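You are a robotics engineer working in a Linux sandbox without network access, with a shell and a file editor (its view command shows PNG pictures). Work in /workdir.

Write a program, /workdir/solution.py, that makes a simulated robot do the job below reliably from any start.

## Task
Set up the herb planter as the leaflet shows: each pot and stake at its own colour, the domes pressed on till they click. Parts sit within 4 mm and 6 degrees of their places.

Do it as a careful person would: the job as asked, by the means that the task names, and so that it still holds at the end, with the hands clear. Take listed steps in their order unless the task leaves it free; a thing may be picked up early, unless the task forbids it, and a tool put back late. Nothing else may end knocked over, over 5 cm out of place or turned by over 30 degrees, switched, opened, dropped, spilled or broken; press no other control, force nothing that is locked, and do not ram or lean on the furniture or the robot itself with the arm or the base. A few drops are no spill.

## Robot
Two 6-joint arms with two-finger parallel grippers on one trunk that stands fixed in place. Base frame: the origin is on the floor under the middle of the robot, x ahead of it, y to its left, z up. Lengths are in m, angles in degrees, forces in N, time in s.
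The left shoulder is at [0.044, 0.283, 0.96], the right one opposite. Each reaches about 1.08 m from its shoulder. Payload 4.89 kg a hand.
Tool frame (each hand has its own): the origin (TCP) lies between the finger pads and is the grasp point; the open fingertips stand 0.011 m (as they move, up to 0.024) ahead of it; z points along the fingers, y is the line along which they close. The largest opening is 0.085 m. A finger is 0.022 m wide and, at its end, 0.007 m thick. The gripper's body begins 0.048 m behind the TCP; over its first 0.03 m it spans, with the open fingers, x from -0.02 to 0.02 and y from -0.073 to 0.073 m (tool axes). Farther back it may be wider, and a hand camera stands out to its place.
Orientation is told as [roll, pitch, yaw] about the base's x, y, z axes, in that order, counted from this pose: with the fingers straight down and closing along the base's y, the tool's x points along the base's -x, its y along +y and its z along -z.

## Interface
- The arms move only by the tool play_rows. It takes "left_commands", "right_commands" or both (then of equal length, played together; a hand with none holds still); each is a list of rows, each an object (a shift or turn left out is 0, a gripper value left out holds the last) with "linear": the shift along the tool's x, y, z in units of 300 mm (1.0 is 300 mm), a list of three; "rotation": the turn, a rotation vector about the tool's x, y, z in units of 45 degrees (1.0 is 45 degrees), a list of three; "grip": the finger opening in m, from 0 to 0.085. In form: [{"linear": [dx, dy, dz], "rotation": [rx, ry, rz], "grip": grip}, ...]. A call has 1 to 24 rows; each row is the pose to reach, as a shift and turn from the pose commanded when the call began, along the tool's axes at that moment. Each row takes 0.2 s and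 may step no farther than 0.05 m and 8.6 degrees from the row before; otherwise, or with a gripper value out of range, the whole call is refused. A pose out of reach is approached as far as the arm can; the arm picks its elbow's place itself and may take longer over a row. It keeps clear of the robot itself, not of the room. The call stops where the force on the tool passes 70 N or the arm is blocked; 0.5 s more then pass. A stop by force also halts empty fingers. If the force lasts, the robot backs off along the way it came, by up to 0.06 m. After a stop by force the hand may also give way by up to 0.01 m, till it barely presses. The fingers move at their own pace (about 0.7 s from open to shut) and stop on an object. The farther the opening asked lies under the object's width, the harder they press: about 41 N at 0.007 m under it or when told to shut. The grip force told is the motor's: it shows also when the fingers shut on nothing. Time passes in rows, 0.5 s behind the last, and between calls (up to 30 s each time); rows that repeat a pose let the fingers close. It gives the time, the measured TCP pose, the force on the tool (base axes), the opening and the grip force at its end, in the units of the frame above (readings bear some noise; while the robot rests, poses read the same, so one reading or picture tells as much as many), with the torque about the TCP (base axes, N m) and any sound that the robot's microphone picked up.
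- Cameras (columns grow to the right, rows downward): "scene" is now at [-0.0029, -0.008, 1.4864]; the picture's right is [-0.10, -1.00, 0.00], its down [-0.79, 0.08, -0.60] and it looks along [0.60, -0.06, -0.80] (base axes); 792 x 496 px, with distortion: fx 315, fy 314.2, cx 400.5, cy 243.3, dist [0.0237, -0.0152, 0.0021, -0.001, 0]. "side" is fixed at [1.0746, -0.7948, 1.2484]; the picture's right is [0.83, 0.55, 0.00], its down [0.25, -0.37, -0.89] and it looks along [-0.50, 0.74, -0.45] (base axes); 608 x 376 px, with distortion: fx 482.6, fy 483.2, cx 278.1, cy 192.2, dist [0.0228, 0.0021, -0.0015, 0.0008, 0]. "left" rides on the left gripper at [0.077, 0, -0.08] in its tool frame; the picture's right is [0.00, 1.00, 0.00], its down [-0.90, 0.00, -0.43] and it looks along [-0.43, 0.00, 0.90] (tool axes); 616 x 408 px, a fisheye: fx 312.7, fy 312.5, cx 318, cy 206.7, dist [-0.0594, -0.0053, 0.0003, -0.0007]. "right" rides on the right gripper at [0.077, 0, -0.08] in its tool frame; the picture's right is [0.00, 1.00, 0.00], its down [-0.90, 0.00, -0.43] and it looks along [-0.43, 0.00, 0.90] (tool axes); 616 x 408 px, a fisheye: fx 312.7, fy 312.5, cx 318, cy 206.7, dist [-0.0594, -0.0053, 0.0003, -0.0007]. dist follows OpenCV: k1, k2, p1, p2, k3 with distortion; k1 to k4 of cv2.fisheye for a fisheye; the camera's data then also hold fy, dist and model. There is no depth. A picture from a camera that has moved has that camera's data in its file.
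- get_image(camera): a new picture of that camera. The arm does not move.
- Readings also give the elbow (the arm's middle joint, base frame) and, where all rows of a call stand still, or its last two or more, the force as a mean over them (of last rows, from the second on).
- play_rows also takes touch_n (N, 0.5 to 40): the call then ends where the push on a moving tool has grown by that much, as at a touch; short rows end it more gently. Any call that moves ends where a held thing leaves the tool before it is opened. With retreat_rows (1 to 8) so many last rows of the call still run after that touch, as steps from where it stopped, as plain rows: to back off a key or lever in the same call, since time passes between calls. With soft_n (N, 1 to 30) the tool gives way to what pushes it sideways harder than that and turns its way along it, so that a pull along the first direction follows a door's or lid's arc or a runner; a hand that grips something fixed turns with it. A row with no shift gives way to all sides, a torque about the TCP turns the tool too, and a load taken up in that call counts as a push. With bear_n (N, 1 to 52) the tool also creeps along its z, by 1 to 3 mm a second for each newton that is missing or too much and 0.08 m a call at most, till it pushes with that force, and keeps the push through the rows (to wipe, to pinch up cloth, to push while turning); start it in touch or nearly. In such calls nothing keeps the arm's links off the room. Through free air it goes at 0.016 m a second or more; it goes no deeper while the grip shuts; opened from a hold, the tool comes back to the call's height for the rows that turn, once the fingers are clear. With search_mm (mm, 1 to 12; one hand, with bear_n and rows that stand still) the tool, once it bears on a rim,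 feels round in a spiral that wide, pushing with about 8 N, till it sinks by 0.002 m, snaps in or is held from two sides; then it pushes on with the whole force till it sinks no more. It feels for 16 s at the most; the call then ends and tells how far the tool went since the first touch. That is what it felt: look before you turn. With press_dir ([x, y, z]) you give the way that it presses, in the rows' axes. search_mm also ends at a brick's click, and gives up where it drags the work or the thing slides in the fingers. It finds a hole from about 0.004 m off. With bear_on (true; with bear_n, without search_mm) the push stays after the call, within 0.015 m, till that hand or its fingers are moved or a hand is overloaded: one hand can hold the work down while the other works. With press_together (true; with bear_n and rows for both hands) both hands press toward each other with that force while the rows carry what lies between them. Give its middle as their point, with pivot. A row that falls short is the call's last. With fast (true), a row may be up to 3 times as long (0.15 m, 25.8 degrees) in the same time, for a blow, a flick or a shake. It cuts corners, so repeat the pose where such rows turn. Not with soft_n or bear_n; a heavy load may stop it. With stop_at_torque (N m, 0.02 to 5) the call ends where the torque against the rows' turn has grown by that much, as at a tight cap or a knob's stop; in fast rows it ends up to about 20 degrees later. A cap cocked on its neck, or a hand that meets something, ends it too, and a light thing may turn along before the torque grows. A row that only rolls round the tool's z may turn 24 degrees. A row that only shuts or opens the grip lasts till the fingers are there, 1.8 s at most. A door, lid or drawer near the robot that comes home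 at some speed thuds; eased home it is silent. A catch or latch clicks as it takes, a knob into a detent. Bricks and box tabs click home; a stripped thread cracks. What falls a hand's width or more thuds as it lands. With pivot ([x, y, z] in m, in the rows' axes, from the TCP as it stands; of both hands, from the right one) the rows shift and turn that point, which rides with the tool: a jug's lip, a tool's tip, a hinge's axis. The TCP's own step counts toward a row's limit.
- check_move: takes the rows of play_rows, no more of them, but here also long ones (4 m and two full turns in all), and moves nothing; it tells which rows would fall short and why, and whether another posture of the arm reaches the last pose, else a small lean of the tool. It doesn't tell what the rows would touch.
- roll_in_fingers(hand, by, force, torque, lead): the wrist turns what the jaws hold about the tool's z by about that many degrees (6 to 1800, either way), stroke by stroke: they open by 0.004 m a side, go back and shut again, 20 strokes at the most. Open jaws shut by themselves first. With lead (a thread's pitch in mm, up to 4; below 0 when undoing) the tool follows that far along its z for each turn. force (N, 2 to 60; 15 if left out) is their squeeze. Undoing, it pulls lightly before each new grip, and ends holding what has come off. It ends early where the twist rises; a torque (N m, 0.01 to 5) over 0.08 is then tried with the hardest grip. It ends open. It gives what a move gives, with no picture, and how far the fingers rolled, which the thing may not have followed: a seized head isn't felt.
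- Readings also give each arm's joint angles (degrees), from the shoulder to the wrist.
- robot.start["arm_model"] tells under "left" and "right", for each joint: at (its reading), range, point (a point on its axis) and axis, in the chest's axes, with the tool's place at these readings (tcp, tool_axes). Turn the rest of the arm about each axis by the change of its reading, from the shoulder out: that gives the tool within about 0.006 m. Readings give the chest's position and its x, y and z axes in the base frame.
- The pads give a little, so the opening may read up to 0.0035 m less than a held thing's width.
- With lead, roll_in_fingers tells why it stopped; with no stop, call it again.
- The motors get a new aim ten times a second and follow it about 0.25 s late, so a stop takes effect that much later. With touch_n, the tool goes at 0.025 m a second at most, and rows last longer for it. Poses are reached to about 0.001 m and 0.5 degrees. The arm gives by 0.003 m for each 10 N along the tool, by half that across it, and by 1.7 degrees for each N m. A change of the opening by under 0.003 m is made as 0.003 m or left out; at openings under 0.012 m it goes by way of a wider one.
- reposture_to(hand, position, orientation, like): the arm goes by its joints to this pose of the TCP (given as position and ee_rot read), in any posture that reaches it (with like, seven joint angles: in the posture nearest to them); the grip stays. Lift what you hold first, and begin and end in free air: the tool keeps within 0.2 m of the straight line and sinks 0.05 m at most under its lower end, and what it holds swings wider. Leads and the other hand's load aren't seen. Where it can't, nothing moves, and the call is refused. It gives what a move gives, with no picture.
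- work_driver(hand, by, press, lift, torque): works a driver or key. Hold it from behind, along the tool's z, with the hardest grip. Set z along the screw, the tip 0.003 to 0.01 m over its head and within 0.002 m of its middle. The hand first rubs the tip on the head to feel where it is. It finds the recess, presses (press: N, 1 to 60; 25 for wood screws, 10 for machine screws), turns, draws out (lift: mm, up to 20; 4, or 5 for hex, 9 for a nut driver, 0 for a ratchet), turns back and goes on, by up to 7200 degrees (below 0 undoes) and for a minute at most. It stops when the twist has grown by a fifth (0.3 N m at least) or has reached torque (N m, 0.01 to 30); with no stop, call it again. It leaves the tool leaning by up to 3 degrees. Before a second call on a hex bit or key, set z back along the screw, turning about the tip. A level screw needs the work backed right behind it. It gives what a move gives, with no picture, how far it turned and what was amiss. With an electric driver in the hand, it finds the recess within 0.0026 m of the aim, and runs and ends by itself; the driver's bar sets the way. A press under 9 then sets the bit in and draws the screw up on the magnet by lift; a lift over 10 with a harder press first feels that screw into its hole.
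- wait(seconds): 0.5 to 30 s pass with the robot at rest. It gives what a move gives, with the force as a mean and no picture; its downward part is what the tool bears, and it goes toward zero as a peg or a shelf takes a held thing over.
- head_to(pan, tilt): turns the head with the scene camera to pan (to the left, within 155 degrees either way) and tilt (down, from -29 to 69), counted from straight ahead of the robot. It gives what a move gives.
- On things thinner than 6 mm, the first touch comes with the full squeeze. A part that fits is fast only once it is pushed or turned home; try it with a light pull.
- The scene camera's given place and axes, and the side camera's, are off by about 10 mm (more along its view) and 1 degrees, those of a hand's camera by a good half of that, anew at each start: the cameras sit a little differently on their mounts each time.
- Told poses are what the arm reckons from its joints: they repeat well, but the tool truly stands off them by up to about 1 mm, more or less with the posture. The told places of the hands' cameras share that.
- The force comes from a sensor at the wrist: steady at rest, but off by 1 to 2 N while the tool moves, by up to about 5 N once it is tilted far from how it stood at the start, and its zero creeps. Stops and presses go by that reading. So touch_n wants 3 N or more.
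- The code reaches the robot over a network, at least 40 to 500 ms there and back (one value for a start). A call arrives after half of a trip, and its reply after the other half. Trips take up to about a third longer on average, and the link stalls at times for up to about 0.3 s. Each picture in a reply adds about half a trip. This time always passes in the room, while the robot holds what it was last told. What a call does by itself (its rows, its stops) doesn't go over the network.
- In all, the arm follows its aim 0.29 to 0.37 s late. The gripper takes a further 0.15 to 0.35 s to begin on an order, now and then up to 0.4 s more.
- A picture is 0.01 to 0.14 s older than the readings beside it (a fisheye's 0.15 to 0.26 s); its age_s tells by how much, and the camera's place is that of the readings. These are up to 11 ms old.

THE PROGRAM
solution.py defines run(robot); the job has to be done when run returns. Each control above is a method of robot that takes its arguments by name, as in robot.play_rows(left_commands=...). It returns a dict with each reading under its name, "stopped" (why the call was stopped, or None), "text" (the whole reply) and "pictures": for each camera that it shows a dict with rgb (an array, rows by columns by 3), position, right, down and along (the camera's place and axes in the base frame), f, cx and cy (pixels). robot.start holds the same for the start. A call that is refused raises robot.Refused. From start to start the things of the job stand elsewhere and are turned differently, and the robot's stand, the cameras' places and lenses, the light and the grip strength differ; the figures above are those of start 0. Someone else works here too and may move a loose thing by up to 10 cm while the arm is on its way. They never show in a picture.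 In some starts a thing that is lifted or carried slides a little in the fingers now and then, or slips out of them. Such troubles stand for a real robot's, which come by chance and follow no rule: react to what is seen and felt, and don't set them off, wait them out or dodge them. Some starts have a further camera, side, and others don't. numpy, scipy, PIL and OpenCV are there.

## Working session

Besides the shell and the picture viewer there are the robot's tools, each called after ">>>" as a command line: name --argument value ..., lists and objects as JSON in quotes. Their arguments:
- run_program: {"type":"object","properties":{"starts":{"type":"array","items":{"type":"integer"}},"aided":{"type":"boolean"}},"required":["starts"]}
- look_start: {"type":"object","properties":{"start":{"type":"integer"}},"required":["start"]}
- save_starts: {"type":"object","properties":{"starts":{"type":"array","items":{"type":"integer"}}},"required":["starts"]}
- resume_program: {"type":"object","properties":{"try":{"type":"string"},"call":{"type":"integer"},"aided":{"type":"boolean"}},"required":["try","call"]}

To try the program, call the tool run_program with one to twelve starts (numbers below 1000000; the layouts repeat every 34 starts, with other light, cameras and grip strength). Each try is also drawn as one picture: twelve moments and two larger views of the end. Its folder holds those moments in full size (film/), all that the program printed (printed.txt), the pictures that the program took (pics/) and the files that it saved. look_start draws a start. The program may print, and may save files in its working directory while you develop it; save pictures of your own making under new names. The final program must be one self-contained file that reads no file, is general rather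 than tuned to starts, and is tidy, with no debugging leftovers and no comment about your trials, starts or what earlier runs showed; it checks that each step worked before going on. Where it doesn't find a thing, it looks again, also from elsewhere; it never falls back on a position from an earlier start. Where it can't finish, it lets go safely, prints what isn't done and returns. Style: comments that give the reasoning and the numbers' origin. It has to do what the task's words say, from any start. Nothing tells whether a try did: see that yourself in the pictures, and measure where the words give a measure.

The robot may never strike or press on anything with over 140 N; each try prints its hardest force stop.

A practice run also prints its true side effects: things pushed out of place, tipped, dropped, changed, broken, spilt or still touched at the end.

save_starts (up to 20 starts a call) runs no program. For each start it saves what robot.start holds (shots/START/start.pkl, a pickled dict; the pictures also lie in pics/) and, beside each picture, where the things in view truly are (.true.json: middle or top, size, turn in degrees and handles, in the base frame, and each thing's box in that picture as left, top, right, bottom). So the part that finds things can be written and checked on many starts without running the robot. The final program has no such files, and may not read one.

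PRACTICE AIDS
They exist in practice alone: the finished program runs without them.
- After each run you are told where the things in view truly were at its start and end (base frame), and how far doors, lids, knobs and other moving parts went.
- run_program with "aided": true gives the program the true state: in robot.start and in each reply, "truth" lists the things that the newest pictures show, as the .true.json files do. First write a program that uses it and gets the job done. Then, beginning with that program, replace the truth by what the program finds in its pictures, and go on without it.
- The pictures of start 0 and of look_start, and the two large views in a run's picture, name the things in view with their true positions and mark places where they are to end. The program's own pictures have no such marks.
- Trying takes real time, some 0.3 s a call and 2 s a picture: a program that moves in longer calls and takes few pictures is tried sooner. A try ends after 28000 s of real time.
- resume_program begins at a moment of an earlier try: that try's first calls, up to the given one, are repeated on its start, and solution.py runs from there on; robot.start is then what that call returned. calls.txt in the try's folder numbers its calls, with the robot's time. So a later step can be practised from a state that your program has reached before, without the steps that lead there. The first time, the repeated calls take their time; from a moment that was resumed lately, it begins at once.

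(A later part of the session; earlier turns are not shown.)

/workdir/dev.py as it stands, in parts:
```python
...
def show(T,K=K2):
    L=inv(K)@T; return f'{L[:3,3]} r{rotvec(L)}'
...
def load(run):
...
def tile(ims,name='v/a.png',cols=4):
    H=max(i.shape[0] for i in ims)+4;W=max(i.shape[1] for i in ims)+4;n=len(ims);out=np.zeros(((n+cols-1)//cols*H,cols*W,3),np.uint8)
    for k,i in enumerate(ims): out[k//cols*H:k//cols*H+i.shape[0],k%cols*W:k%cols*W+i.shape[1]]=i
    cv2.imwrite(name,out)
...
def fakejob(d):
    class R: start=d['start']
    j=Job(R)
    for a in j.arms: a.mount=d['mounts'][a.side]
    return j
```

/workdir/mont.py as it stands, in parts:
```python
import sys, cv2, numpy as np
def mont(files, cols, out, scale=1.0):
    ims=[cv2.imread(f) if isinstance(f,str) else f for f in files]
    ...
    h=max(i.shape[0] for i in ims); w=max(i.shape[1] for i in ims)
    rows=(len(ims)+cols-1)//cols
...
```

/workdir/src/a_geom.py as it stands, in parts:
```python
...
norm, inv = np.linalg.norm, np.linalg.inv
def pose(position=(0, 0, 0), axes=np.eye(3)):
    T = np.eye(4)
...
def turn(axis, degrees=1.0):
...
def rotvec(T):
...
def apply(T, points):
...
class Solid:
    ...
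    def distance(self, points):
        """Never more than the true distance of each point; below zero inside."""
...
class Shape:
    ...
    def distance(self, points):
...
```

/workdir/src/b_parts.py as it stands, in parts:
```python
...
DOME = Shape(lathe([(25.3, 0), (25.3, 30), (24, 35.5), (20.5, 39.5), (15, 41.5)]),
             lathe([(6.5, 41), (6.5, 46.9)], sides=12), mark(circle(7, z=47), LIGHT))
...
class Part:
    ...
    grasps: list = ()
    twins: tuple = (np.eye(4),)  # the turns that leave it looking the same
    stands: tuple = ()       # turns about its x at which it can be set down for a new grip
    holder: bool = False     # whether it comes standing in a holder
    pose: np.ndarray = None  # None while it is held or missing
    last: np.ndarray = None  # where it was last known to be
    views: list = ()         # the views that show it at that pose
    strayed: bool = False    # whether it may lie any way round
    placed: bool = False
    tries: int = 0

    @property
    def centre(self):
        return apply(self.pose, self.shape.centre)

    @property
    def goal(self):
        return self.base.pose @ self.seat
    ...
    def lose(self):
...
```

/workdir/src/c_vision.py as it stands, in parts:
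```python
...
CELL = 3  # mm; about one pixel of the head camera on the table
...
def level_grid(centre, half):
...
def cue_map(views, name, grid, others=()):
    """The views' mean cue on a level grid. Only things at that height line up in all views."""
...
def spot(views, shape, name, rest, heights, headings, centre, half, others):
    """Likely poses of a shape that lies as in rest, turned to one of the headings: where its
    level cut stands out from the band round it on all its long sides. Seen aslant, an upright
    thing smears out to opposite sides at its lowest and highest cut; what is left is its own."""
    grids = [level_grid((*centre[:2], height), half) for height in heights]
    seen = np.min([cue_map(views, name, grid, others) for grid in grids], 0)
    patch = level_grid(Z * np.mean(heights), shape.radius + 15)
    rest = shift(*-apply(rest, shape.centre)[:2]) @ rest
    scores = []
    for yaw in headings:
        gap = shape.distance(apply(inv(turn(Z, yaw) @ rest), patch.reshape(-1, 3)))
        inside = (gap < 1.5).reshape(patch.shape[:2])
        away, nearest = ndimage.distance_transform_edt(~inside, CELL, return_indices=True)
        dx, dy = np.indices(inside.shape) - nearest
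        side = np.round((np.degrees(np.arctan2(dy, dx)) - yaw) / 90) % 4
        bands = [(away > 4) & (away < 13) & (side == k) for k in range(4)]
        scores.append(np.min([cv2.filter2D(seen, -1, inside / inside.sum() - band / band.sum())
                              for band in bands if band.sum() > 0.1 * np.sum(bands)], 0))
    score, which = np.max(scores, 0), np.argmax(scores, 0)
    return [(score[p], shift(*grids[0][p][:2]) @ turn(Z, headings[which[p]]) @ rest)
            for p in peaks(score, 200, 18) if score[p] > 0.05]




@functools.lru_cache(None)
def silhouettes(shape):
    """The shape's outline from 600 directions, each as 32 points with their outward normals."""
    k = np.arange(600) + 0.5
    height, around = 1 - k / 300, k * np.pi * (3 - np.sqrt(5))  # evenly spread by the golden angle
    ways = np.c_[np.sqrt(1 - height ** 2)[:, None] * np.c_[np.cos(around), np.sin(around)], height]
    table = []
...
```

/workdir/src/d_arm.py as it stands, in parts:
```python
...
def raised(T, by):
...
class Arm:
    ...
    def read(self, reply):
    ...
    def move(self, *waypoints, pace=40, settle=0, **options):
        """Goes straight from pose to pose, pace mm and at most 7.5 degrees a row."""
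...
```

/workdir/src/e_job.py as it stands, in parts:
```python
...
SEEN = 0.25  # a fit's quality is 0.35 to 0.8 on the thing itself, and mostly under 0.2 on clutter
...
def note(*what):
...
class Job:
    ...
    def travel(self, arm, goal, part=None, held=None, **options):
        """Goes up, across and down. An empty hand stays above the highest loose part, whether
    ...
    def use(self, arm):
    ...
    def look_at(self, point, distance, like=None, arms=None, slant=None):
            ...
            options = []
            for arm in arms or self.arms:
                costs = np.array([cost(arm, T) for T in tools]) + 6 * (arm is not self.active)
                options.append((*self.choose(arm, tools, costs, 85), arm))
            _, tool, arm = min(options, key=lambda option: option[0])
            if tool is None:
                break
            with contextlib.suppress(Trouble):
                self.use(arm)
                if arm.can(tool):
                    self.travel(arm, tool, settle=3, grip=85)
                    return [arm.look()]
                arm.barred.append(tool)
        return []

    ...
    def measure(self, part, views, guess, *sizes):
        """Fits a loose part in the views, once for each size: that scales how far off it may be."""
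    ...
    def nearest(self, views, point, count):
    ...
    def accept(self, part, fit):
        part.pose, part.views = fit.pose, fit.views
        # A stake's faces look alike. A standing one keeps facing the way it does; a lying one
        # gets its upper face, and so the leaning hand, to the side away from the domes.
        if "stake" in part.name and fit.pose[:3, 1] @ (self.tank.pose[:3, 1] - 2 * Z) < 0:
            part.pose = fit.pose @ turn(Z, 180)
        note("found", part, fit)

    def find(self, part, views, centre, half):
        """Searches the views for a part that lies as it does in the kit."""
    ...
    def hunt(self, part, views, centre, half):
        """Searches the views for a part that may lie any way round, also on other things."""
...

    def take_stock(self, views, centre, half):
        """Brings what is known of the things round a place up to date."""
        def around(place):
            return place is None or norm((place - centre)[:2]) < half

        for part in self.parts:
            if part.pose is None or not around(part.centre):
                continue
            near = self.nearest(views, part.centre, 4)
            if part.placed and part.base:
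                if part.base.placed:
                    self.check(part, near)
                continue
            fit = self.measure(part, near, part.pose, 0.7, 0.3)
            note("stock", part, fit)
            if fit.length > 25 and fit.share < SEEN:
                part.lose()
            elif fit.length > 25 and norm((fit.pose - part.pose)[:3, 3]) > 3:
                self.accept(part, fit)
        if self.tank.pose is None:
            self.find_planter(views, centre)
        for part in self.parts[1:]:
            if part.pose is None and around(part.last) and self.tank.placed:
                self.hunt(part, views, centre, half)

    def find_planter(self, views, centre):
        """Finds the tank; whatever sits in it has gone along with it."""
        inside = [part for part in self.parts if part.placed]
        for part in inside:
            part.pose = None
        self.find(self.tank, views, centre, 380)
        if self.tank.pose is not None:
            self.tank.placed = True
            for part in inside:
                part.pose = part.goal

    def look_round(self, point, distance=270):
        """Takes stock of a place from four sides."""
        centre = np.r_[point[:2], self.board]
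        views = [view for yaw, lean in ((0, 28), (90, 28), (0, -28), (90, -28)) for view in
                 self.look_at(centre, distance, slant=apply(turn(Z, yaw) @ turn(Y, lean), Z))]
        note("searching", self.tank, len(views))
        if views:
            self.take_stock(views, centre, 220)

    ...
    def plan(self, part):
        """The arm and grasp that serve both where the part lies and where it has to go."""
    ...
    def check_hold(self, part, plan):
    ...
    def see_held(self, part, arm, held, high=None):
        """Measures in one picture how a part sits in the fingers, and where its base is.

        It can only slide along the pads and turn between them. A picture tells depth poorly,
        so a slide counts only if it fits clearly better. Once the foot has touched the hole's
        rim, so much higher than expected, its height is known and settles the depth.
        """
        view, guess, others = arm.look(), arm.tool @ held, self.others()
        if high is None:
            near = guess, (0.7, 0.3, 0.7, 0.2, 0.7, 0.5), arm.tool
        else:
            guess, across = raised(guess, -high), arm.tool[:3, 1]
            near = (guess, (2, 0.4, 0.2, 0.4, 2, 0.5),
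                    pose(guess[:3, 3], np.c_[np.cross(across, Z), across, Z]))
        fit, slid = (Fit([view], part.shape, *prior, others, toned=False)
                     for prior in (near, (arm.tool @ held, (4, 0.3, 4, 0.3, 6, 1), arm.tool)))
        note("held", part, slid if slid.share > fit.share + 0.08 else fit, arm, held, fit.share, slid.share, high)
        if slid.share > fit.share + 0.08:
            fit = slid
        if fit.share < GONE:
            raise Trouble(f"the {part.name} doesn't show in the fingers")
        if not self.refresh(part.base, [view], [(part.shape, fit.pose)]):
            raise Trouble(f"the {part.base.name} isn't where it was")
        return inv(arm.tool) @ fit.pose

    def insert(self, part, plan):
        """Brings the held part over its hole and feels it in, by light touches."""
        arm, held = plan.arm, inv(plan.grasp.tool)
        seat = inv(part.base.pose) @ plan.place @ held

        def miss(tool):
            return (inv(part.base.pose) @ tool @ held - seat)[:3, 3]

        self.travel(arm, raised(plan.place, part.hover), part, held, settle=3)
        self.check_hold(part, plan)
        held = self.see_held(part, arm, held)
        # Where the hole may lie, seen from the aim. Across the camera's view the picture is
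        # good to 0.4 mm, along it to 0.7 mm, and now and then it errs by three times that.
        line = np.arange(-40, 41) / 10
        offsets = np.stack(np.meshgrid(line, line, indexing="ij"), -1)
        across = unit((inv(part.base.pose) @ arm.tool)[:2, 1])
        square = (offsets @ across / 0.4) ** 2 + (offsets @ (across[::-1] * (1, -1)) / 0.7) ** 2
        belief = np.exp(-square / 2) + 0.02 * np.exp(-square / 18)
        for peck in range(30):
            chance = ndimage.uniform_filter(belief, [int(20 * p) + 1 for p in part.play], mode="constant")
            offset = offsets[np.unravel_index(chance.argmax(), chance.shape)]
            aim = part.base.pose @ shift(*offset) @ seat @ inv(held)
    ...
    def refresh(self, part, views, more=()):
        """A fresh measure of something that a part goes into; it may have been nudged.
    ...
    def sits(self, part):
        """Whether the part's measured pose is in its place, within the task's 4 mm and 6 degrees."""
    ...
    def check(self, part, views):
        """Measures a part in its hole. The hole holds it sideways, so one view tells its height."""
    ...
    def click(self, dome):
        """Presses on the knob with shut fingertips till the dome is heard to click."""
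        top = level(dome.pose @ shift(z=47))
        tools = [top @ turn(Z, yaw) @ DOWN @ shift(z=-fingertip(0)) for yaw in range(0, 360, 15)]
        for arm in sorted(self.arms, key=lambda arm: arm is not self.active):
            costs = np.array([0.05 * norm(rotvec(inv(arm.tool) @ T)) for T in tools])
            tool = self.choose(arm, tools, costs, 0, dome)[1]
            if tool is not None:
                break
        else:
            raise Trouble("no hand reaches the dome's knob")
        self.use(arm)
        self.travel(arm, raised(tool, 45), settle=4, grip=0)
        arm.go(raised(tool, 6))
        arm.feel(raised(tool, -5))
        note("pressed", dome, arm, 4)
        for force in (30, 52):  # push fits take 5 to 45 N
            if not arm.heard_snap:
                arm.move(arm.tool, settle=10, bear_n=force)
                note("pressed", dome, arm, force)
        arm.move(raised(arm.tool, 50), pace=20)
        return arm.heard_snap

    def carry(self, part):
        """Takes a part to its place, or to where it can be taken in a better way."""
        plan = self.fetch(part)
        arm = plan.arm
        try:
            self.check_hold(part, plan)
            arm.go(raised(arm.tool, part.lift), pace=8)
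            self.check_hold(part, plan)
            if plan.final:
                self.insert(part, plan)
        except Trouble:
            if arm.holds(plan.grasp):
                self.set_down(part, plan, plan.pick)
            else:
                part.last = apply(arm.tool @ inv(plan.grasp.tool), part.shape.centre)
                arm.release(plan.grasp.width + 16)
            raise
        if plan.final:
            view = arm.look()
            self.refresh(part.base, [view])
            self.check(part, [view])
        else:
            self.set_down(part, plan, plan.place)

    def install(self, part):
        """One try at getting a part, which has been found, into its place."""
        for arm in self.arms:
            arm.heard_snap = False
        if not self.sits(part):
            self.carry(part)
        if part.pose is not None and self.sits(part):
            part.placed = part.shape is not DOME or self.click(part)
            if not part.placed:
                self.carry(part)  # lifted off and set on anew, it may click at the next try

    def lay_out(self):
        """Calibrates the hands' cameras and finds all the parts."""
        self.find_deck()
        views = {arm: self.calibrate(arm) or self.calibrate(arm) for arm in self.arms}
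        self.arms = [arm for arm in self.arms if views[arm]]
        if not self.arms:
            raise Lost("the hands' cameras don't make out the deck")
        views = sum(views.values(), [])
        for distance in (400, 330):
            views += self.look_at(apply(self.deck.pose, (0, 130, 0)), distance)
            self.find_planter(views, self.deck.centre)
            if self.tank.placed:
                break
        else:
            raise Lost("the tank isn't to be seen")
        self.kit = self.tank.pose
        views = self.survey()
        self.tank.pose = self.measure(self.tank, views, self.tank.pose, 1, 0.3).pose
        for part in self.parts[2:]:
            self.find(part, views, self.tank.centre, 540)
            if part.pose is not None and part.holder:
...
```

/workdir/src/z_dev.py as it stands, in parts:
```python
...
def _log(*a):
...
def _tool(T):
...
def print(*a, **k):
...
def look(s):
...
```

```bash
cd /workdir && cat src/z_dev.py mkdev.sh dev.py t7.py t10.py t16.py stats.py t14.py
```

```text
# ---- development hooks
import pickle, time, traceback
np.set_printoptions(suppress=True, precision=1, linewidth=200, floatmode='fixed')
DEV = dict(log=open('log.txt', 'w'), shots=[], events=[], truth={}, t=0, calls=0, job=None, K=None)
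NAMES = {'green': 'basil', 'yellow': 'dill', 'purple': 'thyme', 'red': 'cress'}
def _log(*a):
    print(f"[{DEV['calls']} {DEV['t']:.0f}s p{len(DEV['shots'])-1}]", *a, file=DEV['log'], flush=True)
def _true(part, T):
    n = part.name.split()
    key = 'clear dome' if n[0] == 'dome' else {'deck': 'pot deck', 'gauge': 'water gauge', 'mast': 'lamp mast', 'lamp': 'grow lamp', 'tank': 'none'}.get(n[0]) or NAMES[n[0]] + (' seedling pot' if n[1] == 'pot' else ' stake')
    c = apply(T, {'pot': (0, 0, 35), 'deck': (0, 0, 4)}.get(n[-1] if n[0] != 'dome' else '', part.shape.centre))
    m = [x for x in DEV['truth'] if x['name'] == key]
    if not m: return ''
    x = min(m, key=lambda x: norm(np.multiply(x['centre'], 1e3) - c))
    return f"ERR{DEV['K'][:3, :3].T @ (c - np.multiply(x['centre'], 1e3))} t{x['tilt']} y{x['yaw'] - heading(DEV['K']):.0f}"
def _uv(T):
    L = inv(DEV['K']) @ T
    return f"{L[:3, 3]} t{angle(L[:3, 2], Z):.1f} y{heading(L):.1f}"
def _tool(T):
    L = inv(DEV['K']) @ T
    return f"{L[:3, 3]} r{rotvec(L @ inv(DOWN)).round()}"
def note(what, part, *a):
    if DEV['K'] is None:
        DEV['K'] = shift(z=-DEV['job'].deck.pose[2, 3]) @ level(DEV['job'].deck.pose)
    ev = dict(what=what, part=part.name, shot=len(DEV['shots']) - 1, call=DEV['calls'], poses={p.name: p.pose for p in DEV['job'].parts}, board=DEV['job'].board, K=DEV['K'])
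    if a and isinstance(a[0], Fit):
        f = a[0]; ev.update(pose=f.pose, guess=f.guess, views=[getattr(v, 'index', -1) for v in f.views], support=f.support)
        more = ''
        if what == 'held':
            e = inv(a[1].tool) @ f.pose @ inv(a[2]); more = f"slide{e[:3, 3]}{rotvec(e)} q{a[3]:.2f}/{a[4]:.2f}"; ev.update(tool=a[1].tool, held=a[2])
        if what == 'check': more = f"off{a[1][:3, 3]}{rotvec(a[1])}"
        if what == 'base': e = inv(part.pose) @ f.pose; more = f"d{e[:3, 3]}{rotvec(e)}"
        if what == 'pinned': more = f"high {a[1]:.1f}"
        if what == 'candidate': more = f"score {a[1]:.2f}"
        if what == 'calibrated': m = DEV['job'].active.mount; more = f"{m[:3, 3]}{rotvec(m)}"
        _log(what, part.name, _uv(f.pose), f"q{f.quality:.2f}", (f.support * 100).astype(int), more, _true(part, f.pose))
    elif what == 'plan':
        _log(what, part.name, f"cost {a[0]:.1f}", a[1].side, _tool(a[3]), '->', _tool(a[4]))
    elif what == 'peck':
        _log(what, part.name, a[0], a[1], 'F', a[2].force, f'op {a[2].opening:.1f}', a[2].heard)
    elif what in ('gripped', 'pressed'):
        _log(what, part.name, _tool(a[0].tool), 'F', a[0].force, f'op {a[0].opening:.1f}', a[0].heard, *a[1:])
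    else:
        _log(what, part.name, *a)
    DEV['events'].append(ev)
_print = print
def print(*a, **k):
    _print(*a, **k)
    if not k: _log('PRINT', *a)
def _moves(truth):
    old = DEV.setdefault('old', {x['name'] + str(x['centre']): x for x in DEV['truth0']})
    job = DEV['job']; busy = DEV.get('busy', '')
    for x in truth:
        same = [k for k, o in old.items() if o['name'] == x['name']]
        d = [1e3 * norm(np.subtract(old[k]['centre'], x['centre'])) for k in same]
        if d and min(d) < 4: continue
        now = [str(y['centre']) for y in truth]
        cand = [(e, k) for e, k in zip(d, same) if str(old[k]['centre']) not in now]
        c = apply(inv(DEV['K']), np.multiply(x['centre'], 1e3)).round()
        if cand and (x['name'] != 'clear dome' or len(same) == 4):
            e, k = min(cand); o = old.pop(k)
            _log('MOVED', x['name'], apply(inv(DEV['K']), np.multiply(o['centre'], 1e3)).round(), '->', c, f"t{x['tilt']} y{x['yaw'] - heading(DEV['K']):.0f}")
        old[x['name'] + str(x['centre'])] = x
class _Robot:
    def __init__(s, r): s.r, s.start = r, r.start
    def __getattr__(s, n):
        f = getattr(s.r, n)
        if n == 'Refused': return f
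        def call(**k):
            r = f(**k); DEV['calls'] += 1; DEV['t'] = r.get('time_s', DEV['t'])
            if r.get('truth'):
                DEV['truth'] = r['truth']
                if n == 'get_image' and DEV['K'] is not None: _moves(r['truth'])
            if n == 'check_move' and 'fall short' in r['text']: _log('CHECK', r['text'][:300])
            if n == 'play_rows':
                extra = [l for l in r['text'].split('\n') if not l.startswith(('time_s', 'left_', 'right_', 'chest', 'head', 'left joints', 'right joints')) and 'changed by as much' not in l]
                if extra: _log('TEXT', extra)
            if n == 'get_image':
                p = dict(r['pictures'][k['camera']]); name = f"s{len(DEV['shots']):03d}.png"; cv2.imwrite(name, p.pop('rgb')[..., ::-1])
                DEV['shots'].append(dict(pic=p, file=name, camera=k['camera'], truth=r.get('truth')))
            return r
        return call
_look = Arm.look
def look(s):
    v = _look(s); v.index = len(DEV['shots']) - 1; DEV['shots'][-1].update(call=DEV['calls'], opening=s.opening, tool=s.tool, mount=s.mount); return v
Arm.look = look
_init = Job.__init__
def init(s, r): DEV['job'] = s; _init(s, r); DEV['arms'] = list(s.arms)
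Job.__init__ = init
_run = run
def run(robot):
    t = time.time(); DEV['truth0'] = robot.start.get('truth') or []
    try: _run(_Robot(robot))
    except Exception: print(traceback.format_exc())
    for _ in range(1 if DEV['truth0'] else 0):
        r = robot.get_image(camera='scene'); _log('END', [(x['name'], apply(inv(DEV['K']), np.multiply(x['centre'], 1e3)).round().astype(int).tolist(), x['tilt']) for x in r['truth']])
    pickle.dump(dict(shots=DEV['shots'], events=DEV['events'], mounts={a.side: a.mount for a in DEV['arms']}, start={k: v for k, v in robot.start.items() if k != 'pictures'}), open('dev.pkl', 'wb'))
    _print(f"real {time.time() - t:.0f}s cpu {time.process_time():.0f}s shots {len(DEV['shots'])}")
#!/bin/sh
cd /workdir; cat src/[a-z]_*.py > solution.py
import glob,pickle,json,time,os
src=''.join(open(f).read() for f in sorted(glob.glob('/workdir/src/[a-y]_*.py')))
exec(compile(src,'sol','exec'))
from mont import mont
np.set_printoptions(suppress=True,precision=2,linewidth=170)
class FA:
    def __init__(s,m=None): s.mount=np.eye(4) if m is None else m
def draw(v,shape,T,others=(),zoom=4,pad=14,size=None,lines=True):
    b,pl=outline(v,shape,T,others); c=v.project(apply(T,shape.points))
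    ok=v.inside(c); c=c[ok] if ok.any() else np.array([[300,200.]])
    lo=np.maximum(c.min(0)-pad,0).astype(int); hi=np.minimum(c.max(0)+pad,v.rgb.shape[1::-1]).astype(int)
    if size: zoom=size/max(hi-lo)
    im=cv2.resize(v.rgb[lo[1]:hi[1],lo[0]:hi[0],::-1].clip(0,255).astype(np.uint8),None,fx=zoom,fy=zoom,interpolation=cv2.INTER_CUBIC)
    if lines:
        for m,a,q in zip(b[:,0],b[:,1],pl):
            p=((v.project(apply(T,[m-a*.2,m+a*.2]))-lo+.5)*zoom-.5)*16
            cv2.line(im,tuple(p[0].astype(int)),tuple(p[1].astype(int)),(255,255,0) if q else (255,0,255),1,cv2.LINE_AA,4)
    return im
K2=shift(575,-125,0)@turn(Z,-45)
def show(T,K=K2):
    L=inv(K)@T; return f'{L[:3,3]} r{rotvec(L)}'
A2={'left':FA(),'right':FA()}
def L(n,run='005_start2',h=None,op=85):
    d=pickle.load(open(f'runs/{run}/{n}.pkl','rb'))
    h=h or ('right' if n[:4] in('calR','gaug','mast','dome') else 'left')
    v=View(d['pic'],A2[h],op); v.name=n; return v
if os.path.exists('/workdir/m2.pkl'):
    for h,m in pickle.load(open('/workdir/m2.pkl','rb')).items(): A2[h].mount=m

def load(run):
    d=pickle.load(open(f'/workdir/runs/{run}/dev.pkl','rb'))
    d['arms']={h:FA(m) for h,m in d['mounts'].items()}
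    class VS:
        def __getitem__(s,i):
            if isinstance(i,(list,range,tuple)): return [s[k] for k in i]
            sh=d['shots'][i]; p=dict(sh['pic']); p['rgb']=cv2.imread(f'/workdir/runs/{run}/'+sh['file'])[...,::-1]
            v=View(p,d['arms'].get(sh['camera']),sh.get('opening',85)); v.index=i; v.tool=sh.get('tool'); return v
    d['v']=VS()
    return d
def tile(ims,name='v/a.png',cols=4):
    H=max(i.shape[0] for i in ims)+4;W=max(i.shape[1] for i in ims)+4;n=len(ims);out=np.zeros(((n+cols-1)//cols*H,cols*W,3),np.uint8)
    for k,i in enumerate(ims): out[k//cols*H:k//cols*H+i.shape[0],k%cols*W:k%cols*W+i.shape[1]]=i
    cv2.imwrite(name,out)
def truths(d):
    T={}
    for sh in d['shots'][:22]:
        for t in sh['truth'] or []: T[(t['name'],tuple(t['centre']))]=t
    return list(T.values())
NAMES = {'green': 'basil', 'yellow': 'dill', 'purple': 'thyme', 'red': 'cress'}
def terr(part,T,tr,K):
    n=part.name.split()
    key = 'clear dome' if n[0] == 'dome' else {'deck': 'pot deck', 'gauge': 'water gauge', 'mast': 'lamp mast', 'lamp': 'grow lamp', 'tank': 'none'}.get(n[0]) or NAMES[n[0]] + (' seedling pot' if n[1] == 'pot' else ' stake')
    c = apply(T, {'pot': (0, 0, 35), 'deck': (0, 0, 4)}.get(n[-1] if n[0] != 'dome' else '', part.shape.centre))
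    m=[x for x in tr if x['name']==key]
    if not m: return np.zeros(3),None
    x=min(m,key=lambda x:norm(np.multiply(x['centre'],1e3)-c))
    return K[:3,:3].T@(c-np.multiply(x['centre'],1e3)),x
def fakejob(d):
    class R: start=d['start']
    j=Job(R)
    for a in j.arms: a.mount=d['mounts'][a.side]
    return j
from dev import *
import dev
from truth import truth
class R: pass
NAMES = {'green': 'basil', 'yellow': 'dill', 'purple': 'thyme', 'red': 'cress'}
def setup(s):
    r=R(); r.start=pickle.load(open(f'shots/{s}/start.pkl','rb')); J=Job(r); T=truth(s); J.board=751
    dk=[x for x in T if x['name']=='pot deck'][0]; K=pose(np.multiply(dk['centre'],1e3)*[1,1,0])@turn(Z,dk['yaw'])
    domes=[x for x in T if 'dome' in x['name']]
    for p in J.parts:
        n=p.name.split()
        if n[0]=='tank': p.pose=K@shift(0,132,816); continue
        key = {'deck': 'pot deck', 'gauge': 'water gauge', 'mast': 'lamp mast', 'lamp': 'grow lamp','dome':'x'}.get(n[0]) or NAMES[n[0]] + (' seedling pot' if n[1] == 'pot' else ' stake')
        x=domes.pop() if key=='x' else [x for x in T if x['name']==key][0]
        c=np.array({'pot': (0, 0, 35), 'deck': (0, 0, 4)}.get(n[-1] if n[0] != 'dome' else '', p.shape.centre),float)
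        p.pose=pose(np.multiply(x['centre'],1e3))@turn(Z,x['yaw'])@(turn(X,90) if n[0]=='mast' else np.eye(4))@shift(*-c)
    return J,K
if __name__=='__main__':
  import sys
  for s in map(int,sys.argv[1:]):
    J,K=setup(s); out=[]; t=time.time()
    def note(w,p,cost,arm,g,a,b): out.append(f"{p.name[:6]}:{arm.side[0]}{cost:.0f}/{angle(a[:3,2],-Z):.0f}/q{arm.solve([a])[0][0,1]:.0f}")
    Job.plan.__globals__['note']=note; Arm.can=lambda *a:True; Job.park=lambda *a:None
    J.holders=[p.pose for p in J.parts if p.lift>30]
    for p in J.parts[1:]:
        try: J.active=J.plan(p)[0]
        except Trouble as e: out.append(str(e).upper())
        p.pose=p.goal
    print(s,f'{time.time()-t:.0f}s',' '.join(out))
import dev,sys
from dev import *
np.set_printoptions(precision=1,floatmode='fixed')
for run in sys.argv[1:]:
    d=load(run); vs=d['v'][range(16,22)]; j=fakejob(d); tr=truths(d); e=d['events'][1]; K=e['K']
    j.deck.pose=e['pose']; j.board=e['pose'][2,3]-18
    C=[]
    def note(what,part,*a):
        if what=='candidate': C.append((a[0],a[1]))
    dev.note=note
    print('==',run)
    for p in j.parts:
        if p is j.deck or os.environ.get('ONLY') and p.name not in os.environ['ONLY'].split(','): continue
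        C.clear(); t=time.time()
        ok=j.find(p,vs,apply(j.deck.pose,(0,130,0)),520 if p.base else 330)
        s=''
        if ok:
            er,x=terr(p,p.pose,tr,K); s=f'{er} t{angle(p.pose[:3,2],Z):.0f}/{x and x["tilt"]}'
        print(p.name[-12:].ljust(12),s,' '.join(f"{'*' if norm(terr(p,f.pose,tr,K)[0])<8 else ''}q{f.quality*100:.0f}s{sc*100:.0f}" for f,sc in C),f'{time.time()-t:.1f}s')
from dev import *
import sys
np.set_printoptions(precision=1,floatmode='fixed')
cases=pickle.load(open('cases.pkl','rb')); ims=[]
def relief(j,points,wide):
    def cells(places): return tuple(np.moveaxis((places[..., :2] / 10 + 150).astype(int).clip(0, 299),-1,0))
    tops = np.full((300, 300), j.board)
    for shape, T in j.obstacles():
        places = apply(T, shape.bulk.points); np.maximum.at(tops, cells(places), places[:, 2])
    return ndimage.maximum_filter(tops, wide)[cells(points)]
for run,s,name,t in cases:
    d=load(run); j=fakejob(d); e=[e for e in d['events'] if e['what']=='searching' and e['shot']==s][0]
    for p in j.parts: p.pose=e['poses'][p.name]
    j.board=e['board']; part=[p for p in j.parts if p.name==name][0]; part.pose=None
    vs=d['v'][range(s-3,s+1)]; c=np.multiply(t['centre'],1e3); t0=time.time()
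    pts=np.concatenate([level_grid((*c[:2],h),200)[::2,::2].reshape(-1,3) for h in j.board+np.arange(-8,130,10)])
    pts=pts[(pts[:,2]<relief(j,pts,7)+35)&(AREA.distance(apply(inv(j.tank.pose),pts))<0)]
    pts=pts[np.sum([v.sees(pts,j.others()) for v in vs],0)>=2]
    t1=time.time()
    R=swarm(vs,part.shape,part.cue,pts,j.board-12)
    print(run,name,[int(norm(apply(T,part.shape.centre)-c)) for T in R],f'{t1-t0:.1f}s {time.time()-t0:.1f}s')
    res=[]
    for T in R:
        if j.free(part,T,9):
            f=Fit(vs,part.shape,T,(2,2,2,5,5,5),others=j.others(),toned=part.shape is not DOME)
            f=Fit(vs,part.shape,f.pose,(1,1,1,3,3,3),others=j.others(),toned=part.shape is not DOME)
            res.append(f)
    res.sort(key=lambda r:-r.share)
    for f in res[:4]: print(f'    share {f.share:.2f} q{f.quality:.2f}',terr(part,f.pose,[t],e['K'])[0],f't{angle(f.pose[:3,2],Z):.0f}/{t["tilt"]}')
    if res: ims+=[draw(v,part.shape,res[0].pose,j.others(),size=230) for v in vs[1:]]
tile(ims,'v/a.png',6)
import sys,re,glob
run=sys.argv[1]
for f in sorted(glob.glob(f'runs/{run}_start*/log.txt')):
    out=[]; pecks={}
    for l in open(f):
        m=re.search(r'\] peck (.*?) \[',l)
        if m: pecks[m[1]]=pecks.get(m[1],0)+1
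        m=re.search(r'\] held (.*?) \[.*slide\[(.*?)\]\[(.*?)\] q(\S+) ERR\[(.*?)\] t(\d+)',l)
        if m:
            s=list(map(float,m[2].split())); r=list(map(float,m[3].split())); e=list(map(float,m[5].split()))
            if max(map(abs,s))>1.8 or max(map(abs,r))>1.8 or max(map(abs,e))>2.2 or int(m[6])>2: out.append(f'   {l[:16]} held {m[1]} s{s} r{r} q{m[4]} E{e} t{m[6]}')
        if 'left the tool' in l and 'TEXT' in l or 'leant' in l or 'CHECK' in l: out.append('   '+l.strip()[:140])
        m=re.search(r'\] hover (.*?) \[.* q(\S+) ',l)
        if m and float(m[2])<0.33: out.append('   '+l.strip()[:140])
    print(f.split('/')[1],{k[:14]:v for k,v in pecks.items() if v>3}); print('\n'.join(out[:12]))
import re,glob,sys
for f in sorted(glob.glob(f'runs/{sys.argv[1]}_start*/log.txt')):
    cur=None;out=[]
    for l in open(f):
        m=re.search(r'\] plan (.*?) cost \S+ (\w+) .*-> \[.*?\] r\[(.*?)\]',l)
        if m: cur=dict(n=m[1],arm=m[2][0],r=m[3],p=[],pin=[]); out.append(cur)
        m=re.search(r'\] peck (.*?) \[(.*?)\] \[(.*?)\]',l)
        if m: cur['p'].append(list(map(float,m[3].split())))
        m=re.search(r'\] pinned .* high (\S+)',l)
        if m: cur['pin'].append(m[1])
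    print(f.split('/')[1])
    for c in out:
        if c['p'] and not('pot' in c['n'] or 'deck' in c['n']):
            ok=[i for i,p in enumerate(c['p']) if p[2]<15]
            print('  ',c['n'].ljust(13),c['arm'],[int(float(x)) for x in c['r'].split()],'n',ok[0]+1 if ok else f"FAIL{len(c['p'])}",c['p'][ok[0]] if ok else '',c['pin'])
```

```bash
cd /workdir && python - <<'EOF'
import re
p='src/e_job.py'; s=open(p).read()
old=s[s.index('    def take_stock('):s.index('    def look_round(')]
new='''    def take_stock(self, views, centre, half):
        """Brings what is known of the things round a place up to date."""
        def around(place):
            return place is None or norm((place - centre)[:2]) < half

        for part in self.parts:
            if part.pose is not None and around(part.centre):
                near = self.nearest(views, part.centre, 4)
                if part.placed and part.base:
                    self.check(part, near)
                else:
                    self.confirm(part, near)
            if self.tank.pose is None and not self.find_planter(views, centre):
                return
        for part in self.parts:
            if part.pose is None and around(part.last):
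                self.hunt(part, views, centre, half)

    def confirm(self, part, views):
        """Measures a loose part anew, if enough of it shows."""
        fit = self.measure(part, views, part.pose, 0.7, 0.3)
        note("stock", part, fit)
        if fit.length > 25 and fit.share < SEEN:
            part.lose()
        elif fit.length > 25 and norm((fit.pose - part.pose)[:3, 3]) > 3:
            self.accept(part, fit)

    def find_planter(self, views, centre):
        """Tells whether it finds the tank. Whatever sits in that has gone along with it."""
        inside = [(part, part.pose) for part in self.parts if part.placed]
        for part, _ in inside:
            part.pose = None
        self.find(self.tank, views, centre, 380)
        self.tank.placed = self.tank.pose is not None
        for part, was in inside:
            part.pose = part.goal if self.tank.placed else was
        return self.tank.placed

'''
s=s.replace(old,new)
s=s.replace('''fit.pose[:3, 1] @ (self.tank.pose[:3, 1] - 2 * Z) < 0''','''fit.pose[:3, 1] @ (self.kit[:3, 1] - 2 * Z) < 0''')
s=s.replace('''        if not self.refresh(part.base, [view], [(part.shape, fit.pose)]):
            raise''','''        if not self.refresh(part.base, [view], [(part.shape, fit.pose)]):
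            self.tank.lose()  # so that the whole planter is looked over
            raise''')
s=s.replace('''        self.use(arm)
        self.travel(arm, raised(tool, 45), settle=4, grip=0)
''','''        self.use(arm)
        self.travel(arm, raised(tool, 45), settle=4, grip=0)
        arm.heard_snap = False
''')
s=s.replace('''        arm.move(raised(arm.tool, 50), pace=20)
        return arm.heard_snap
''','''        dome.clicked = arm.heard_snap
        arm.move(raised(arm.tool, 50), pace=20)
''')
s=s.replace('''            self.check_hold(part, plan)
            if plan.final:
                self.insert(part, plan)
''','''            self.check_hold(part, plan)
            part.clicked = arm.heard_snap = False
            if plan.final:
                self.insert(part, plan)
''')
s=s.replace('''        if plan.final:
            view = arm.look()
''','''        if plan.final:
            part.clicked, view = arm.heard_snap, arm.look()
''')
old=s[s.index('    def install('):s.index('    def lay_out(')]
new='''    def install(self, part):
        """One try at getting a part, which has been found, into its place."""
        if not self.sits(part):
            self.carry(part)
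        if part.pose is not None and self.sits(part):
            if part.shape is DOME and not part.clicked:
                self.click(part)
            part.placed = part.shape is not DOME or part.clicked
            if not part.placed:
                self.carry(part)  # lifted off and set on anew, it may click at the next try

'''
s=s.replace(old,new)
s=s.replace('''            self.find_planter(views, self.deck.centre)
            if self.tank.placed:
                break''','''            if self.find_planter(views, self.deck.centre):
                break''')
open(p,'w').write(s)
p='src/b_parts.py'; s=open(p).read()
s=s.replace('''    placed: bool = False
''','''    clicked: bool = False
    placed: bool = False
''')
open(p,'w').write(s)

p='src/z_dev.py'; s=open(p).read()
s=s.replace('''more = f"slide{e[:3, 3]}{rotvec(e)} q{a[3]:.2f}/{a[4]:.2f}"''','''more = f"slide{e[:3, 3]}{rotvec(e)} s{a[3]:.2f}/{a[4]:.2f} high {a[5] if a[5] is None else round(a[5], 1)}"''')
s=s.replace('''        if what == 'pinned': more = f"high {a[1]:.1f}"\n''','')
s=s.replace('''f"q{f.quality:.2f}", (f.support * 100).astype(int), more''','''f"q{f.quality:.2f} sh{f.share:.2f} L{f.length:.0f}", (f.support * 100).astype(int), more''')
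s=s.replace('''_log(what, part.name, f"cost {a[0]:.1f}", a[1].side, _tool(a[3]), '->', _tool(a[4]))''','''_log(what, part.name, f"cost {a[0]:.1f}", a[1].side, _tool(a[3]), '->', _tool(a[4]), '' if a[5] else 'STOPOVER')''')
s=s.replace("elif what == 'peck':","elif what in ('peck', 'push'):")
s=s.replace("a[2].heard)","'SNAP' * a[2].heard_snap)").replace("a[0].heard, ","'SNAP' * a[0].heard_snap, ")
s=s.replace("ev.update(pose=f.pose, guess=f.guess,","ev.update(pose=f.pose, guess=f.guess, share=f.share, length=f.length,")
open(p,'w').write(s)
EOF
grep -n "heard" src/*.py; cat t15.py; ls runs | tail -15
```

```text
src/d_arm.py:21:        self.heard_snap = False
src/d_arm.py:40:        self.heard_snap |= any(line.startswith("heard") and "snap" in line
src/e_job.py:535:        """Presses on the knob with shut fingertips till the dome is heard to click."""
src/e_job.py:547:        arm.heard_snap = False
src/e_job.py:552:            if not arm.heard_snap:
src/e_job.py:555:        dome.clicked = arm.heard_snap
src/e_job.py:566:            part.clicked = arm.heard_snap = False
src/e_job.py:577:            part.clicked, view = arm.heard_snap, arm.look()
src/z_dev.py:41:        _log(what, part.name, a[0], a[1], 'F', a[2].force, f'op {a[2].opening:.1f}', 'SNAP' * a[2].heard_snap)
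src/z_dev.py:43:        _log(what, part.name, _tool(a[0].tool), 'F', a[0].force, f'op {a[0].opening:.1f}', 'SNAP' * a[0].heard_snap, *a[1:])
from dev import *
# crops of all searches with an overturned part
import sys
cases=[]
for f in sorted(glob.glob('runs/01[678]_start*/dev.pkl')):
    run=f.split('/')[1]; d=load(run); seen=set()
    for e in d['events']:
        if e['what']=='searching':
            s=e['shot']; n=e['part'].split()
            key='clear dome' if n[0]=='dome' else {'deck':'pot deck','gauge':'water gauge','mast':'lamp mast','lamp':'grow lamp'}.get(n[0]) or NAMES[n[0]]+(' seedling pot' if n[1]=='pot' else ' stake')
            for t in d['shots'][s]['truth'] or []:
                if t['name']==key and t['tilt']>30 and tuple(t['centre']) not in seen:
                    seen.add(tuple(t['centre'])); cases.append((run,s,e['part'],t)); print(run,s,e['part'],apply(inv(e['K']),np.multiply(t['centre'],1e3)).round(),t['tilt'])
pickle.dump(cases,open('cases.pkl','wb'))
ims=[]
for run,s,name,t in cases:
    d=load(run)
    for i in (s-3,s-1,s):
        v=d['v'][i]; c=v.project(np.multiply([t['centre']],1e3))[0].astype(int); lo=np.clip(c-50,0,[515,307])
        ims.append(cv2.resize(v.rgb[lo[1]:lo[1]+100,lo[0]:lo[0]+100,::-1].clip(0,255).astype(np.uint8),None,fx=2.3,fy=2.3,interpolation=cv2.INTER_CUBIC))
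tile(ims[:36],'v/a.png',6)
017_start2
017_start29
017_start9
018_start0
018_start1
018_start10
018_start11
018_start13
018_start3
018_start4
018_start5
018_start6
018_start7
018_start8
018_start9
```

```bash
cd /workdir && cat > t18.py <<'EOF'
import dev,sys
from dev import *
np.set_printoptions(precision=1,floatmode='fixed')
for run in sys.argv[1:]:
    d=load(run); j=fakejob(d); e=[e for e in d['events'] if e['what']=='calibrated'][-1]; K=e['K']
    j.deck.pose=e['pose']; j.board=e['pose'][2,3]-18; n=e['shot']+1
    C=[]
    def note(what,part,*a):
        if what=='candidate': C.append((a[0],a[1]))
    dev.note=note
    for vs in (d['v'][range(n)], d['v'][range(n)]+[d['v'][n+1]]):
        C.clear(); t=time.time(); j.tank.pose=None; j.tank.placed=False
        ok=j.find_planter(vs,j.deck.centre)
        print(run,n,show(j.tank.pose,K) if ok else None,' '.join(f"v{(inv(K)@f.pose)[1,3]:.0f}q{f.quality*100:.0f}s{sc*100:.0f}" for f,sc in C[:8]),f'{time.time()-t:.1f}s')
EOF
python t18.py 018_start{0,1,3,4,5,6,7,8,9,10,11,13} 017_start{9,29}
```

```text
018_start0 16 [  0.8 133.5 814.0] r[ 0.2  0.0 -0.0] v133q52s20 v131q9s12 v157q11s11 v160q1s11 v171q11s11 v324q8s10 v383q19s10 v106q5s10 13.5s
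018_start0 16 [  0.8 133.5 814.0] r[ 0.2  0.0 -0.0] v133q52s19 v131q9s12 v157q11s11 v171q11s11 v158q0s10 v131q4s10 v131q4s10 v384q18s10 13.0s
018_start1 16 [  0.7 133.8 813.0] r[ 0.1 -0.0  0.0] v134q57s17 v226q13s11 v101q6s11 v159q0s10 v230q10s10 v-35q4s10 v101q8s10 v7q6s9 12.6s
018_start1 16 [  1.7 133.5 813.9] r[0.2 0.0 0.0] v133q57s18 v226q13s11 v101q6s10 v228q13s10 v159q0s10 v-35q4s10 v101q8s10 v7q6s9 12.8s
018_start3 16 [  0.1 133.3 813.7] r[ 0.1 -0.1 -0.1] v133q57s17 v228q11s11 v245q4s10 v269q4s9 v225q6s9 v45q5s9 v229q13s9 v46q2s9 12.8s
018_start3 16 [  0.1 133.3 813.7] r[ 0.1 -0.1 -0.1] v133q57s17 v225q16s10 v228q11s10 v245q4s10 v159q1s9 v229q13s9 v225q3s9 v46q2s9 11.8s
018_start4 16 [ -0.7 133.9 812.3] r[ 0.0  0.0 -0.0] v134q58s16 v265q2s12 v318q32s10 v368q15s10 v254q7s10 v405q7s9 v321q4s9 v107q7s9 12.3s
018_start4 16 [ -0.7 133.9 812.3] r[ 0.0  0.0 -0.0] v134q58s15 v265q2s10 v254q7s10 v359q2s10 v338q2s9 v107q7s9 v158q0s9 v321q4s8 14.8s
018_start5 16 [  0.1 133.2 813.9] r[ 0.1 -0.0 -0.1] v133q60s20 v132q17s15 v225q14s11 v228q12s11 v139q12s10 v86q15s10 v324q13s10 v133q8s9 12.1s
018_start5 16 [  0.1 133.2 813.9] r[ 0.1 -0.0 -0.1] v133q60s20 v132q17s15 v225q14s11 v139q12s10 v86q15s10 v133q21s9 v132q9s9 v365q9s8 12.4s
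018_start6 16 [  0.1 134.0 813.2] r[ 0.1 -0.0 -0.1] v134q60s20 v227q12s11 v232q9s11 v230q15s11 v367q14s10 v34q4s10 v310q9s10 v319q10s10 11.3s
018_start6 16 [  0.1 134.0 813.2] r[ 0.1 -0.0 -0.1] v134q60s20 v227q12s11 v367q14s10 v34q4s10 v230q7s10 v230q15s10 v45q6s10 v318q11s9 12.9s
018_start7 16 [  0.8 133.4 814.4] r[0.1 0.0 0.1] v133q48s16 v226q15s10 v224q13s10 v253q8s10 v331q11s10 v99q0s9 v46q0s9 v157q0s8 14.0s
018_start7 16 [  0.8 133.4 814.4] r[0.1 0.0 0.1] v133q48s18 v134q10s11 v239q8s10 v129q5s10 v300q2s9 v331q11s9 v154q2s9 v99q0s9 13.4s
018_start8 16 [  0.2 133.8 813.0] r[ 0.1  0.0 -0.1] v134q62s19 v70q4s13 v104q14s12 v375q12s10 v230q5s10 v239q16s10 v186q5s10 v16q7s10 10.9s
018_start8 16 [  0.2 133.8 813.0] r[ 0.1  0.0 -0.1] v134q62s19 v70q4s13 v104q14s12 v230q5s10 v186q5s10 v16q7s10 v375q12s9 v171q9s9 10.0s
018_start9 16 [ -4.5 260.2 816.8] r[  -0.0    0.2 -178.2] v353q5s12 v161q0s11 v163q2s10 v103q0s10 v100q14s9 v45q0s9 v39q2s9 v96q0s9 11.6s
018_start9 16 None v165q3s10 v103q0s9 v45q0s9 v362q14s9 v47q1s9 v302q4s9 v163q1s9 v45q1s9 10.0s
018_start10 16 [  0.9 133.9 813.4] r[0.2 0.0 0.1] v134q52s15 v344q13s11 v111q7s10 v227q9s10 v311q5s10 v160q1s9 v420q7s9 v90q11s9 13.3s
018_start10 16 [  0.9 133.9 813.4] r[0.2 0.0 0.1] v134q52s15 v344q13s11 v227q9s11 v117q7s10 v163q2s9 v311q4s9 v90q11s9 v387q13s9 15.0s
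018_start11 16 [ -0.1 133.9 812.3] r[ 0.1  0.1 -0.1] v231q9s13 v134q56s12 v231q18s11 v46q5s10 v94q1s10 v228q24s10 v226q22s9 v355q14s9 15.6s
018_start11 16 [ -0.1 133.9 812.3] r[ 0.1  0.1 -0.1] v231q11s12 v134q56s12 v94q1s10 v228q24s9 v45q6s9 v355q14s9 v159q0s9 v232q21s9 13.7s
018_start13 16 [ -1.6 133.4 813.7] r[ 0.1  0.1 -0.0] v133q48s20 v134q15s13 v42q0s9 v132q10s9 v139q10s9 v-186q9s9 v98q3s9 v-247q7s9 10.6s
018_start13 16 [ -1.6 133.4 813.7] r[ 0.1  0.1 -0.0] v133q48s20 v134q15s14 v42q0s9 v98q3s9 v300q18s9 v131q8s9 v353q4s9 v84q5s9 12.2s
017_start9 16 [ -2.8 134.3 813.2] r[ 0.3 -0.0 -0.1] v346q13s14 v134q50s11 v347q4s10 v313q0s9 v162q8s9 v45q4s9 v45q1s9 v226q13s9 13.4s
017_start9 16 [-39.8 269.5 809.0] r[-0.1 -0.0  2.0] v346q16s13 v167q2s11 v359q7s10 v162q8s9 v45q4s9 v226q13s9 v45q1s9 v100q5s9 12.9s
017_start29 16 [  0.2 134.3 813.2] r[ 0.1  0.1 -0.1] v134q55s20 v132q11s13 v230q16s11 v232q13s11 v99q1s10 v344q9s10 v93q12s10 v109q8s10 11.6s
017_start29 16 [  0.2 134.3 813.2] r[ 0.1  0.1 -0.1] v134q55s19 v132q11s12 v230q16s10 v99q1s10 v228q12s10 v93q12s10 v109q8s10 v134q2s9 11.3s
```

```bash
cd /workdir && cat > t19.py <<'EOF'
from dev import *
d=load('018_start9'); j=fakejob(d); e=[e for e in d['events'] if e['what']=='calibrated'][-1]; K=e['K']
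vs=d['v'][range(16)]; b=e['pose'][2,3]-18
g=level_grid((*e['pose'][:2,3],b+63),380)
m=cue_map(vs,'light',g); m=(m-m.min())/np.ptp(m)*255
ims=[cv2.resize(cv2.cvtColor(m.astype(np.uint8),cv2.COLOR_GRAY2BGR),(408,408))]+[d['v'][i].rgb[...,::-1].clip(0,255).astype(np.uint8) for i in (0,17,19)]
tile(ims,'v/a.png',2)
EOF
python t19.py
```

```text
(no output)
```

View /workdir/v/a.png

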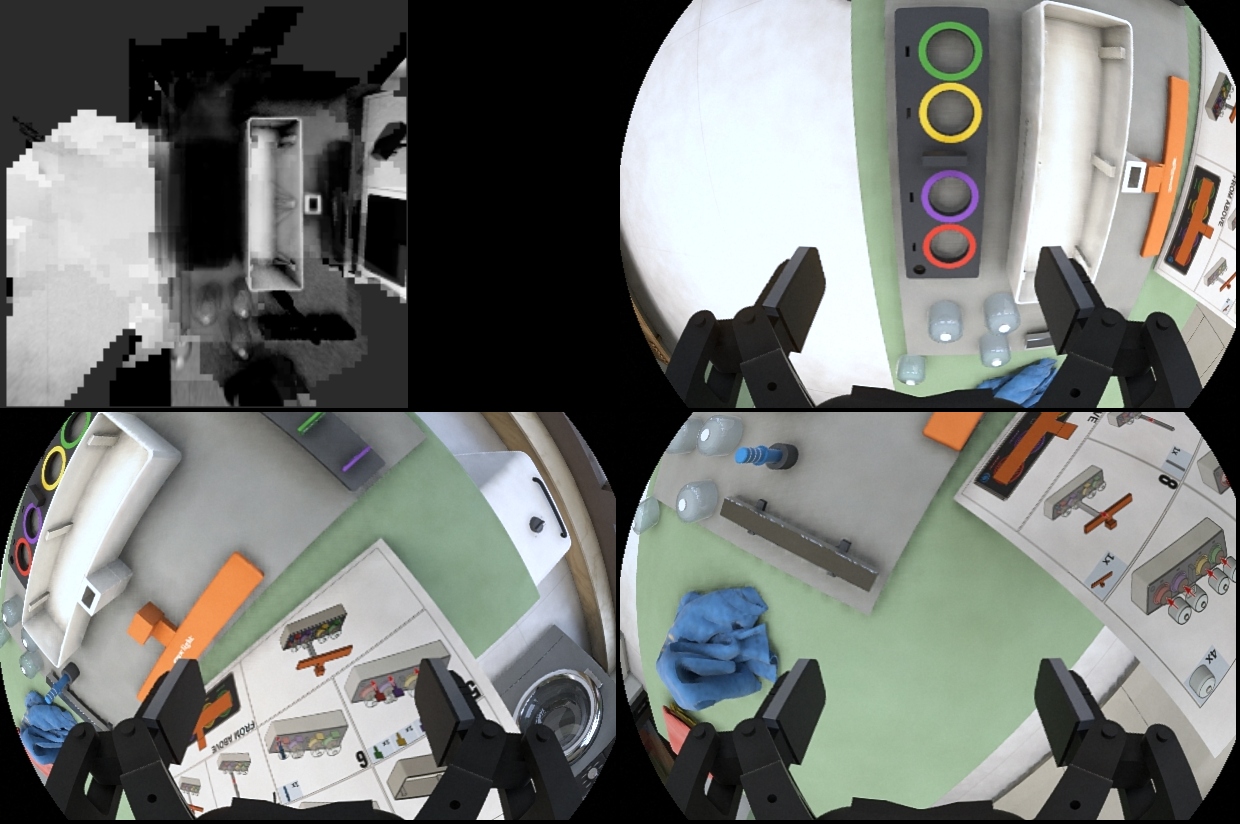

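```bash
cd /workdir && python - <<'EOF'
p='src/c_vision.py'; s=open(p).read()
old=s[s.index("        gap = shape.distance(apply(inv(turn(Z, yaw) @ rest)"):s.index("        dx, dy = np.indices")]
new='''        inside = shape.distance(apply(inv(turn(Z, yaw) @ rest), patch.reshape(-1, 3))) < 1.5
        inside = inside.reshape(patch.shape[:2])
        away, nearest = ndimage.distance_transform_edt(~ndimage.binary_fill_holes(inside), CELL,
                                                       return_indices=True)
'''
s=s.replace(old,new).replace("\n\n\n\n\n@functools","\n\n\n@functools")
open(p,'w').write(s)
EOF
python t18.py 018_start{0,4,9,11,13} 017_start9
```

```text
018_start0 16 [  0.8 133.5 814.0] r[ 0.2  0.0 -0.0] v133q52s38 v131q9s34 v175q13s17 v153q9s14 v368q17s13 v132q6s12 v322q5s11 v385q2s11 12.7s
018_start0 16 [  0.8 133.5 814.0] r[ 0.2  0.0 -0.0] v133q52s37 v131q9s33 v175q13s17 v153q9s14 v97q1s12 v135q9s12 v118q15s11 v369q17s11 14.4s
018_start4 16 [ -0.7 133.9 812.3] r[ 0.0  0.0 -0.0] v134q58s31 v134q7s22 v398q17s12 v473q24s11 v448q0s10 v485q2s9 v133q14s9 v501q16s9 14.9s
018_start4 16 [ -0.7 133.9 812.3] r[ 0.0  0.0 -0.0] v134q58s30 v134q7s21 v133q14s11 v395q19s10 v487q2s9 v478q8s9 v500q15s9 v116q6s9 13.5s
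018_start9 16 [ -2.5 134.5 813.4] r[ 0.2  0.1 -0.0] v134q49s24 v133q26s15 v153q2s14 v353q3s12 v346q33s11 v380q5s10 v331q6s10 v327q3s9 11.8s
018_start9 16 [ -2.5 134.5 813.4] r[ 0.2  0.1 -0.0] v134q49s23 v133q9s19 v133q26s16 v135q19s12 v320q0s9 v238q3s9 v147q3s9 v309q3s9 12.0s
018_start11 16 [ -0.1 133.9 812.3] r[ 0.1  0.1 -0.1] v134q56s27 v486q17s10 v397q4s9 v390q14s9 v161q0s9 v115q2s9 v330q8s8 v87q3s8 12.6s
018_start11 16 [ -0.1 133.9 812.3] r[ 0.1  0.1 -0.1] v134q56s27 v419q5s9 v491q18s9 v455q8s9 v124q2s9 v390q14s9 v485q7s9 v321q8s8 11.8s
018_start13 16 [ -1.6 133.4 813.7] r[ 0.1  0.1 -0.0] v133q48s39 v134q15s31 v144q2s11 v297q3s11 v338q9s10 v242q4s10 v287q26s10 v241q13s10 11.8s
018_start13 16 [ -1.6 133.4 813.7] r[ 0.1  0.1 -0.0] v133q48s40 v134q15s32 v159q5s12 v141q1s11 v338q9s10 v243q15s10 v301q2s10 v132q5s10 12.7s
017_start9 16 [ -2.8 134.3 813.2] r[ 0.3 -0.0 -0.1] v134q50s25 v346q12s13 v102q2s11 v134q10s11 v345q29s10 v392q5s10 v325q10s10 v141q6s9 12.4s
017_start9 16 [ -2.8 134.3 813.2] r[ 0.3 -0.0 -0.1] v134q50s25 v346q16s12 v102q2s11 v160q5s11 v325q2s10 v390q5s10 v141q6s9 v243q17s9 12.5s
```

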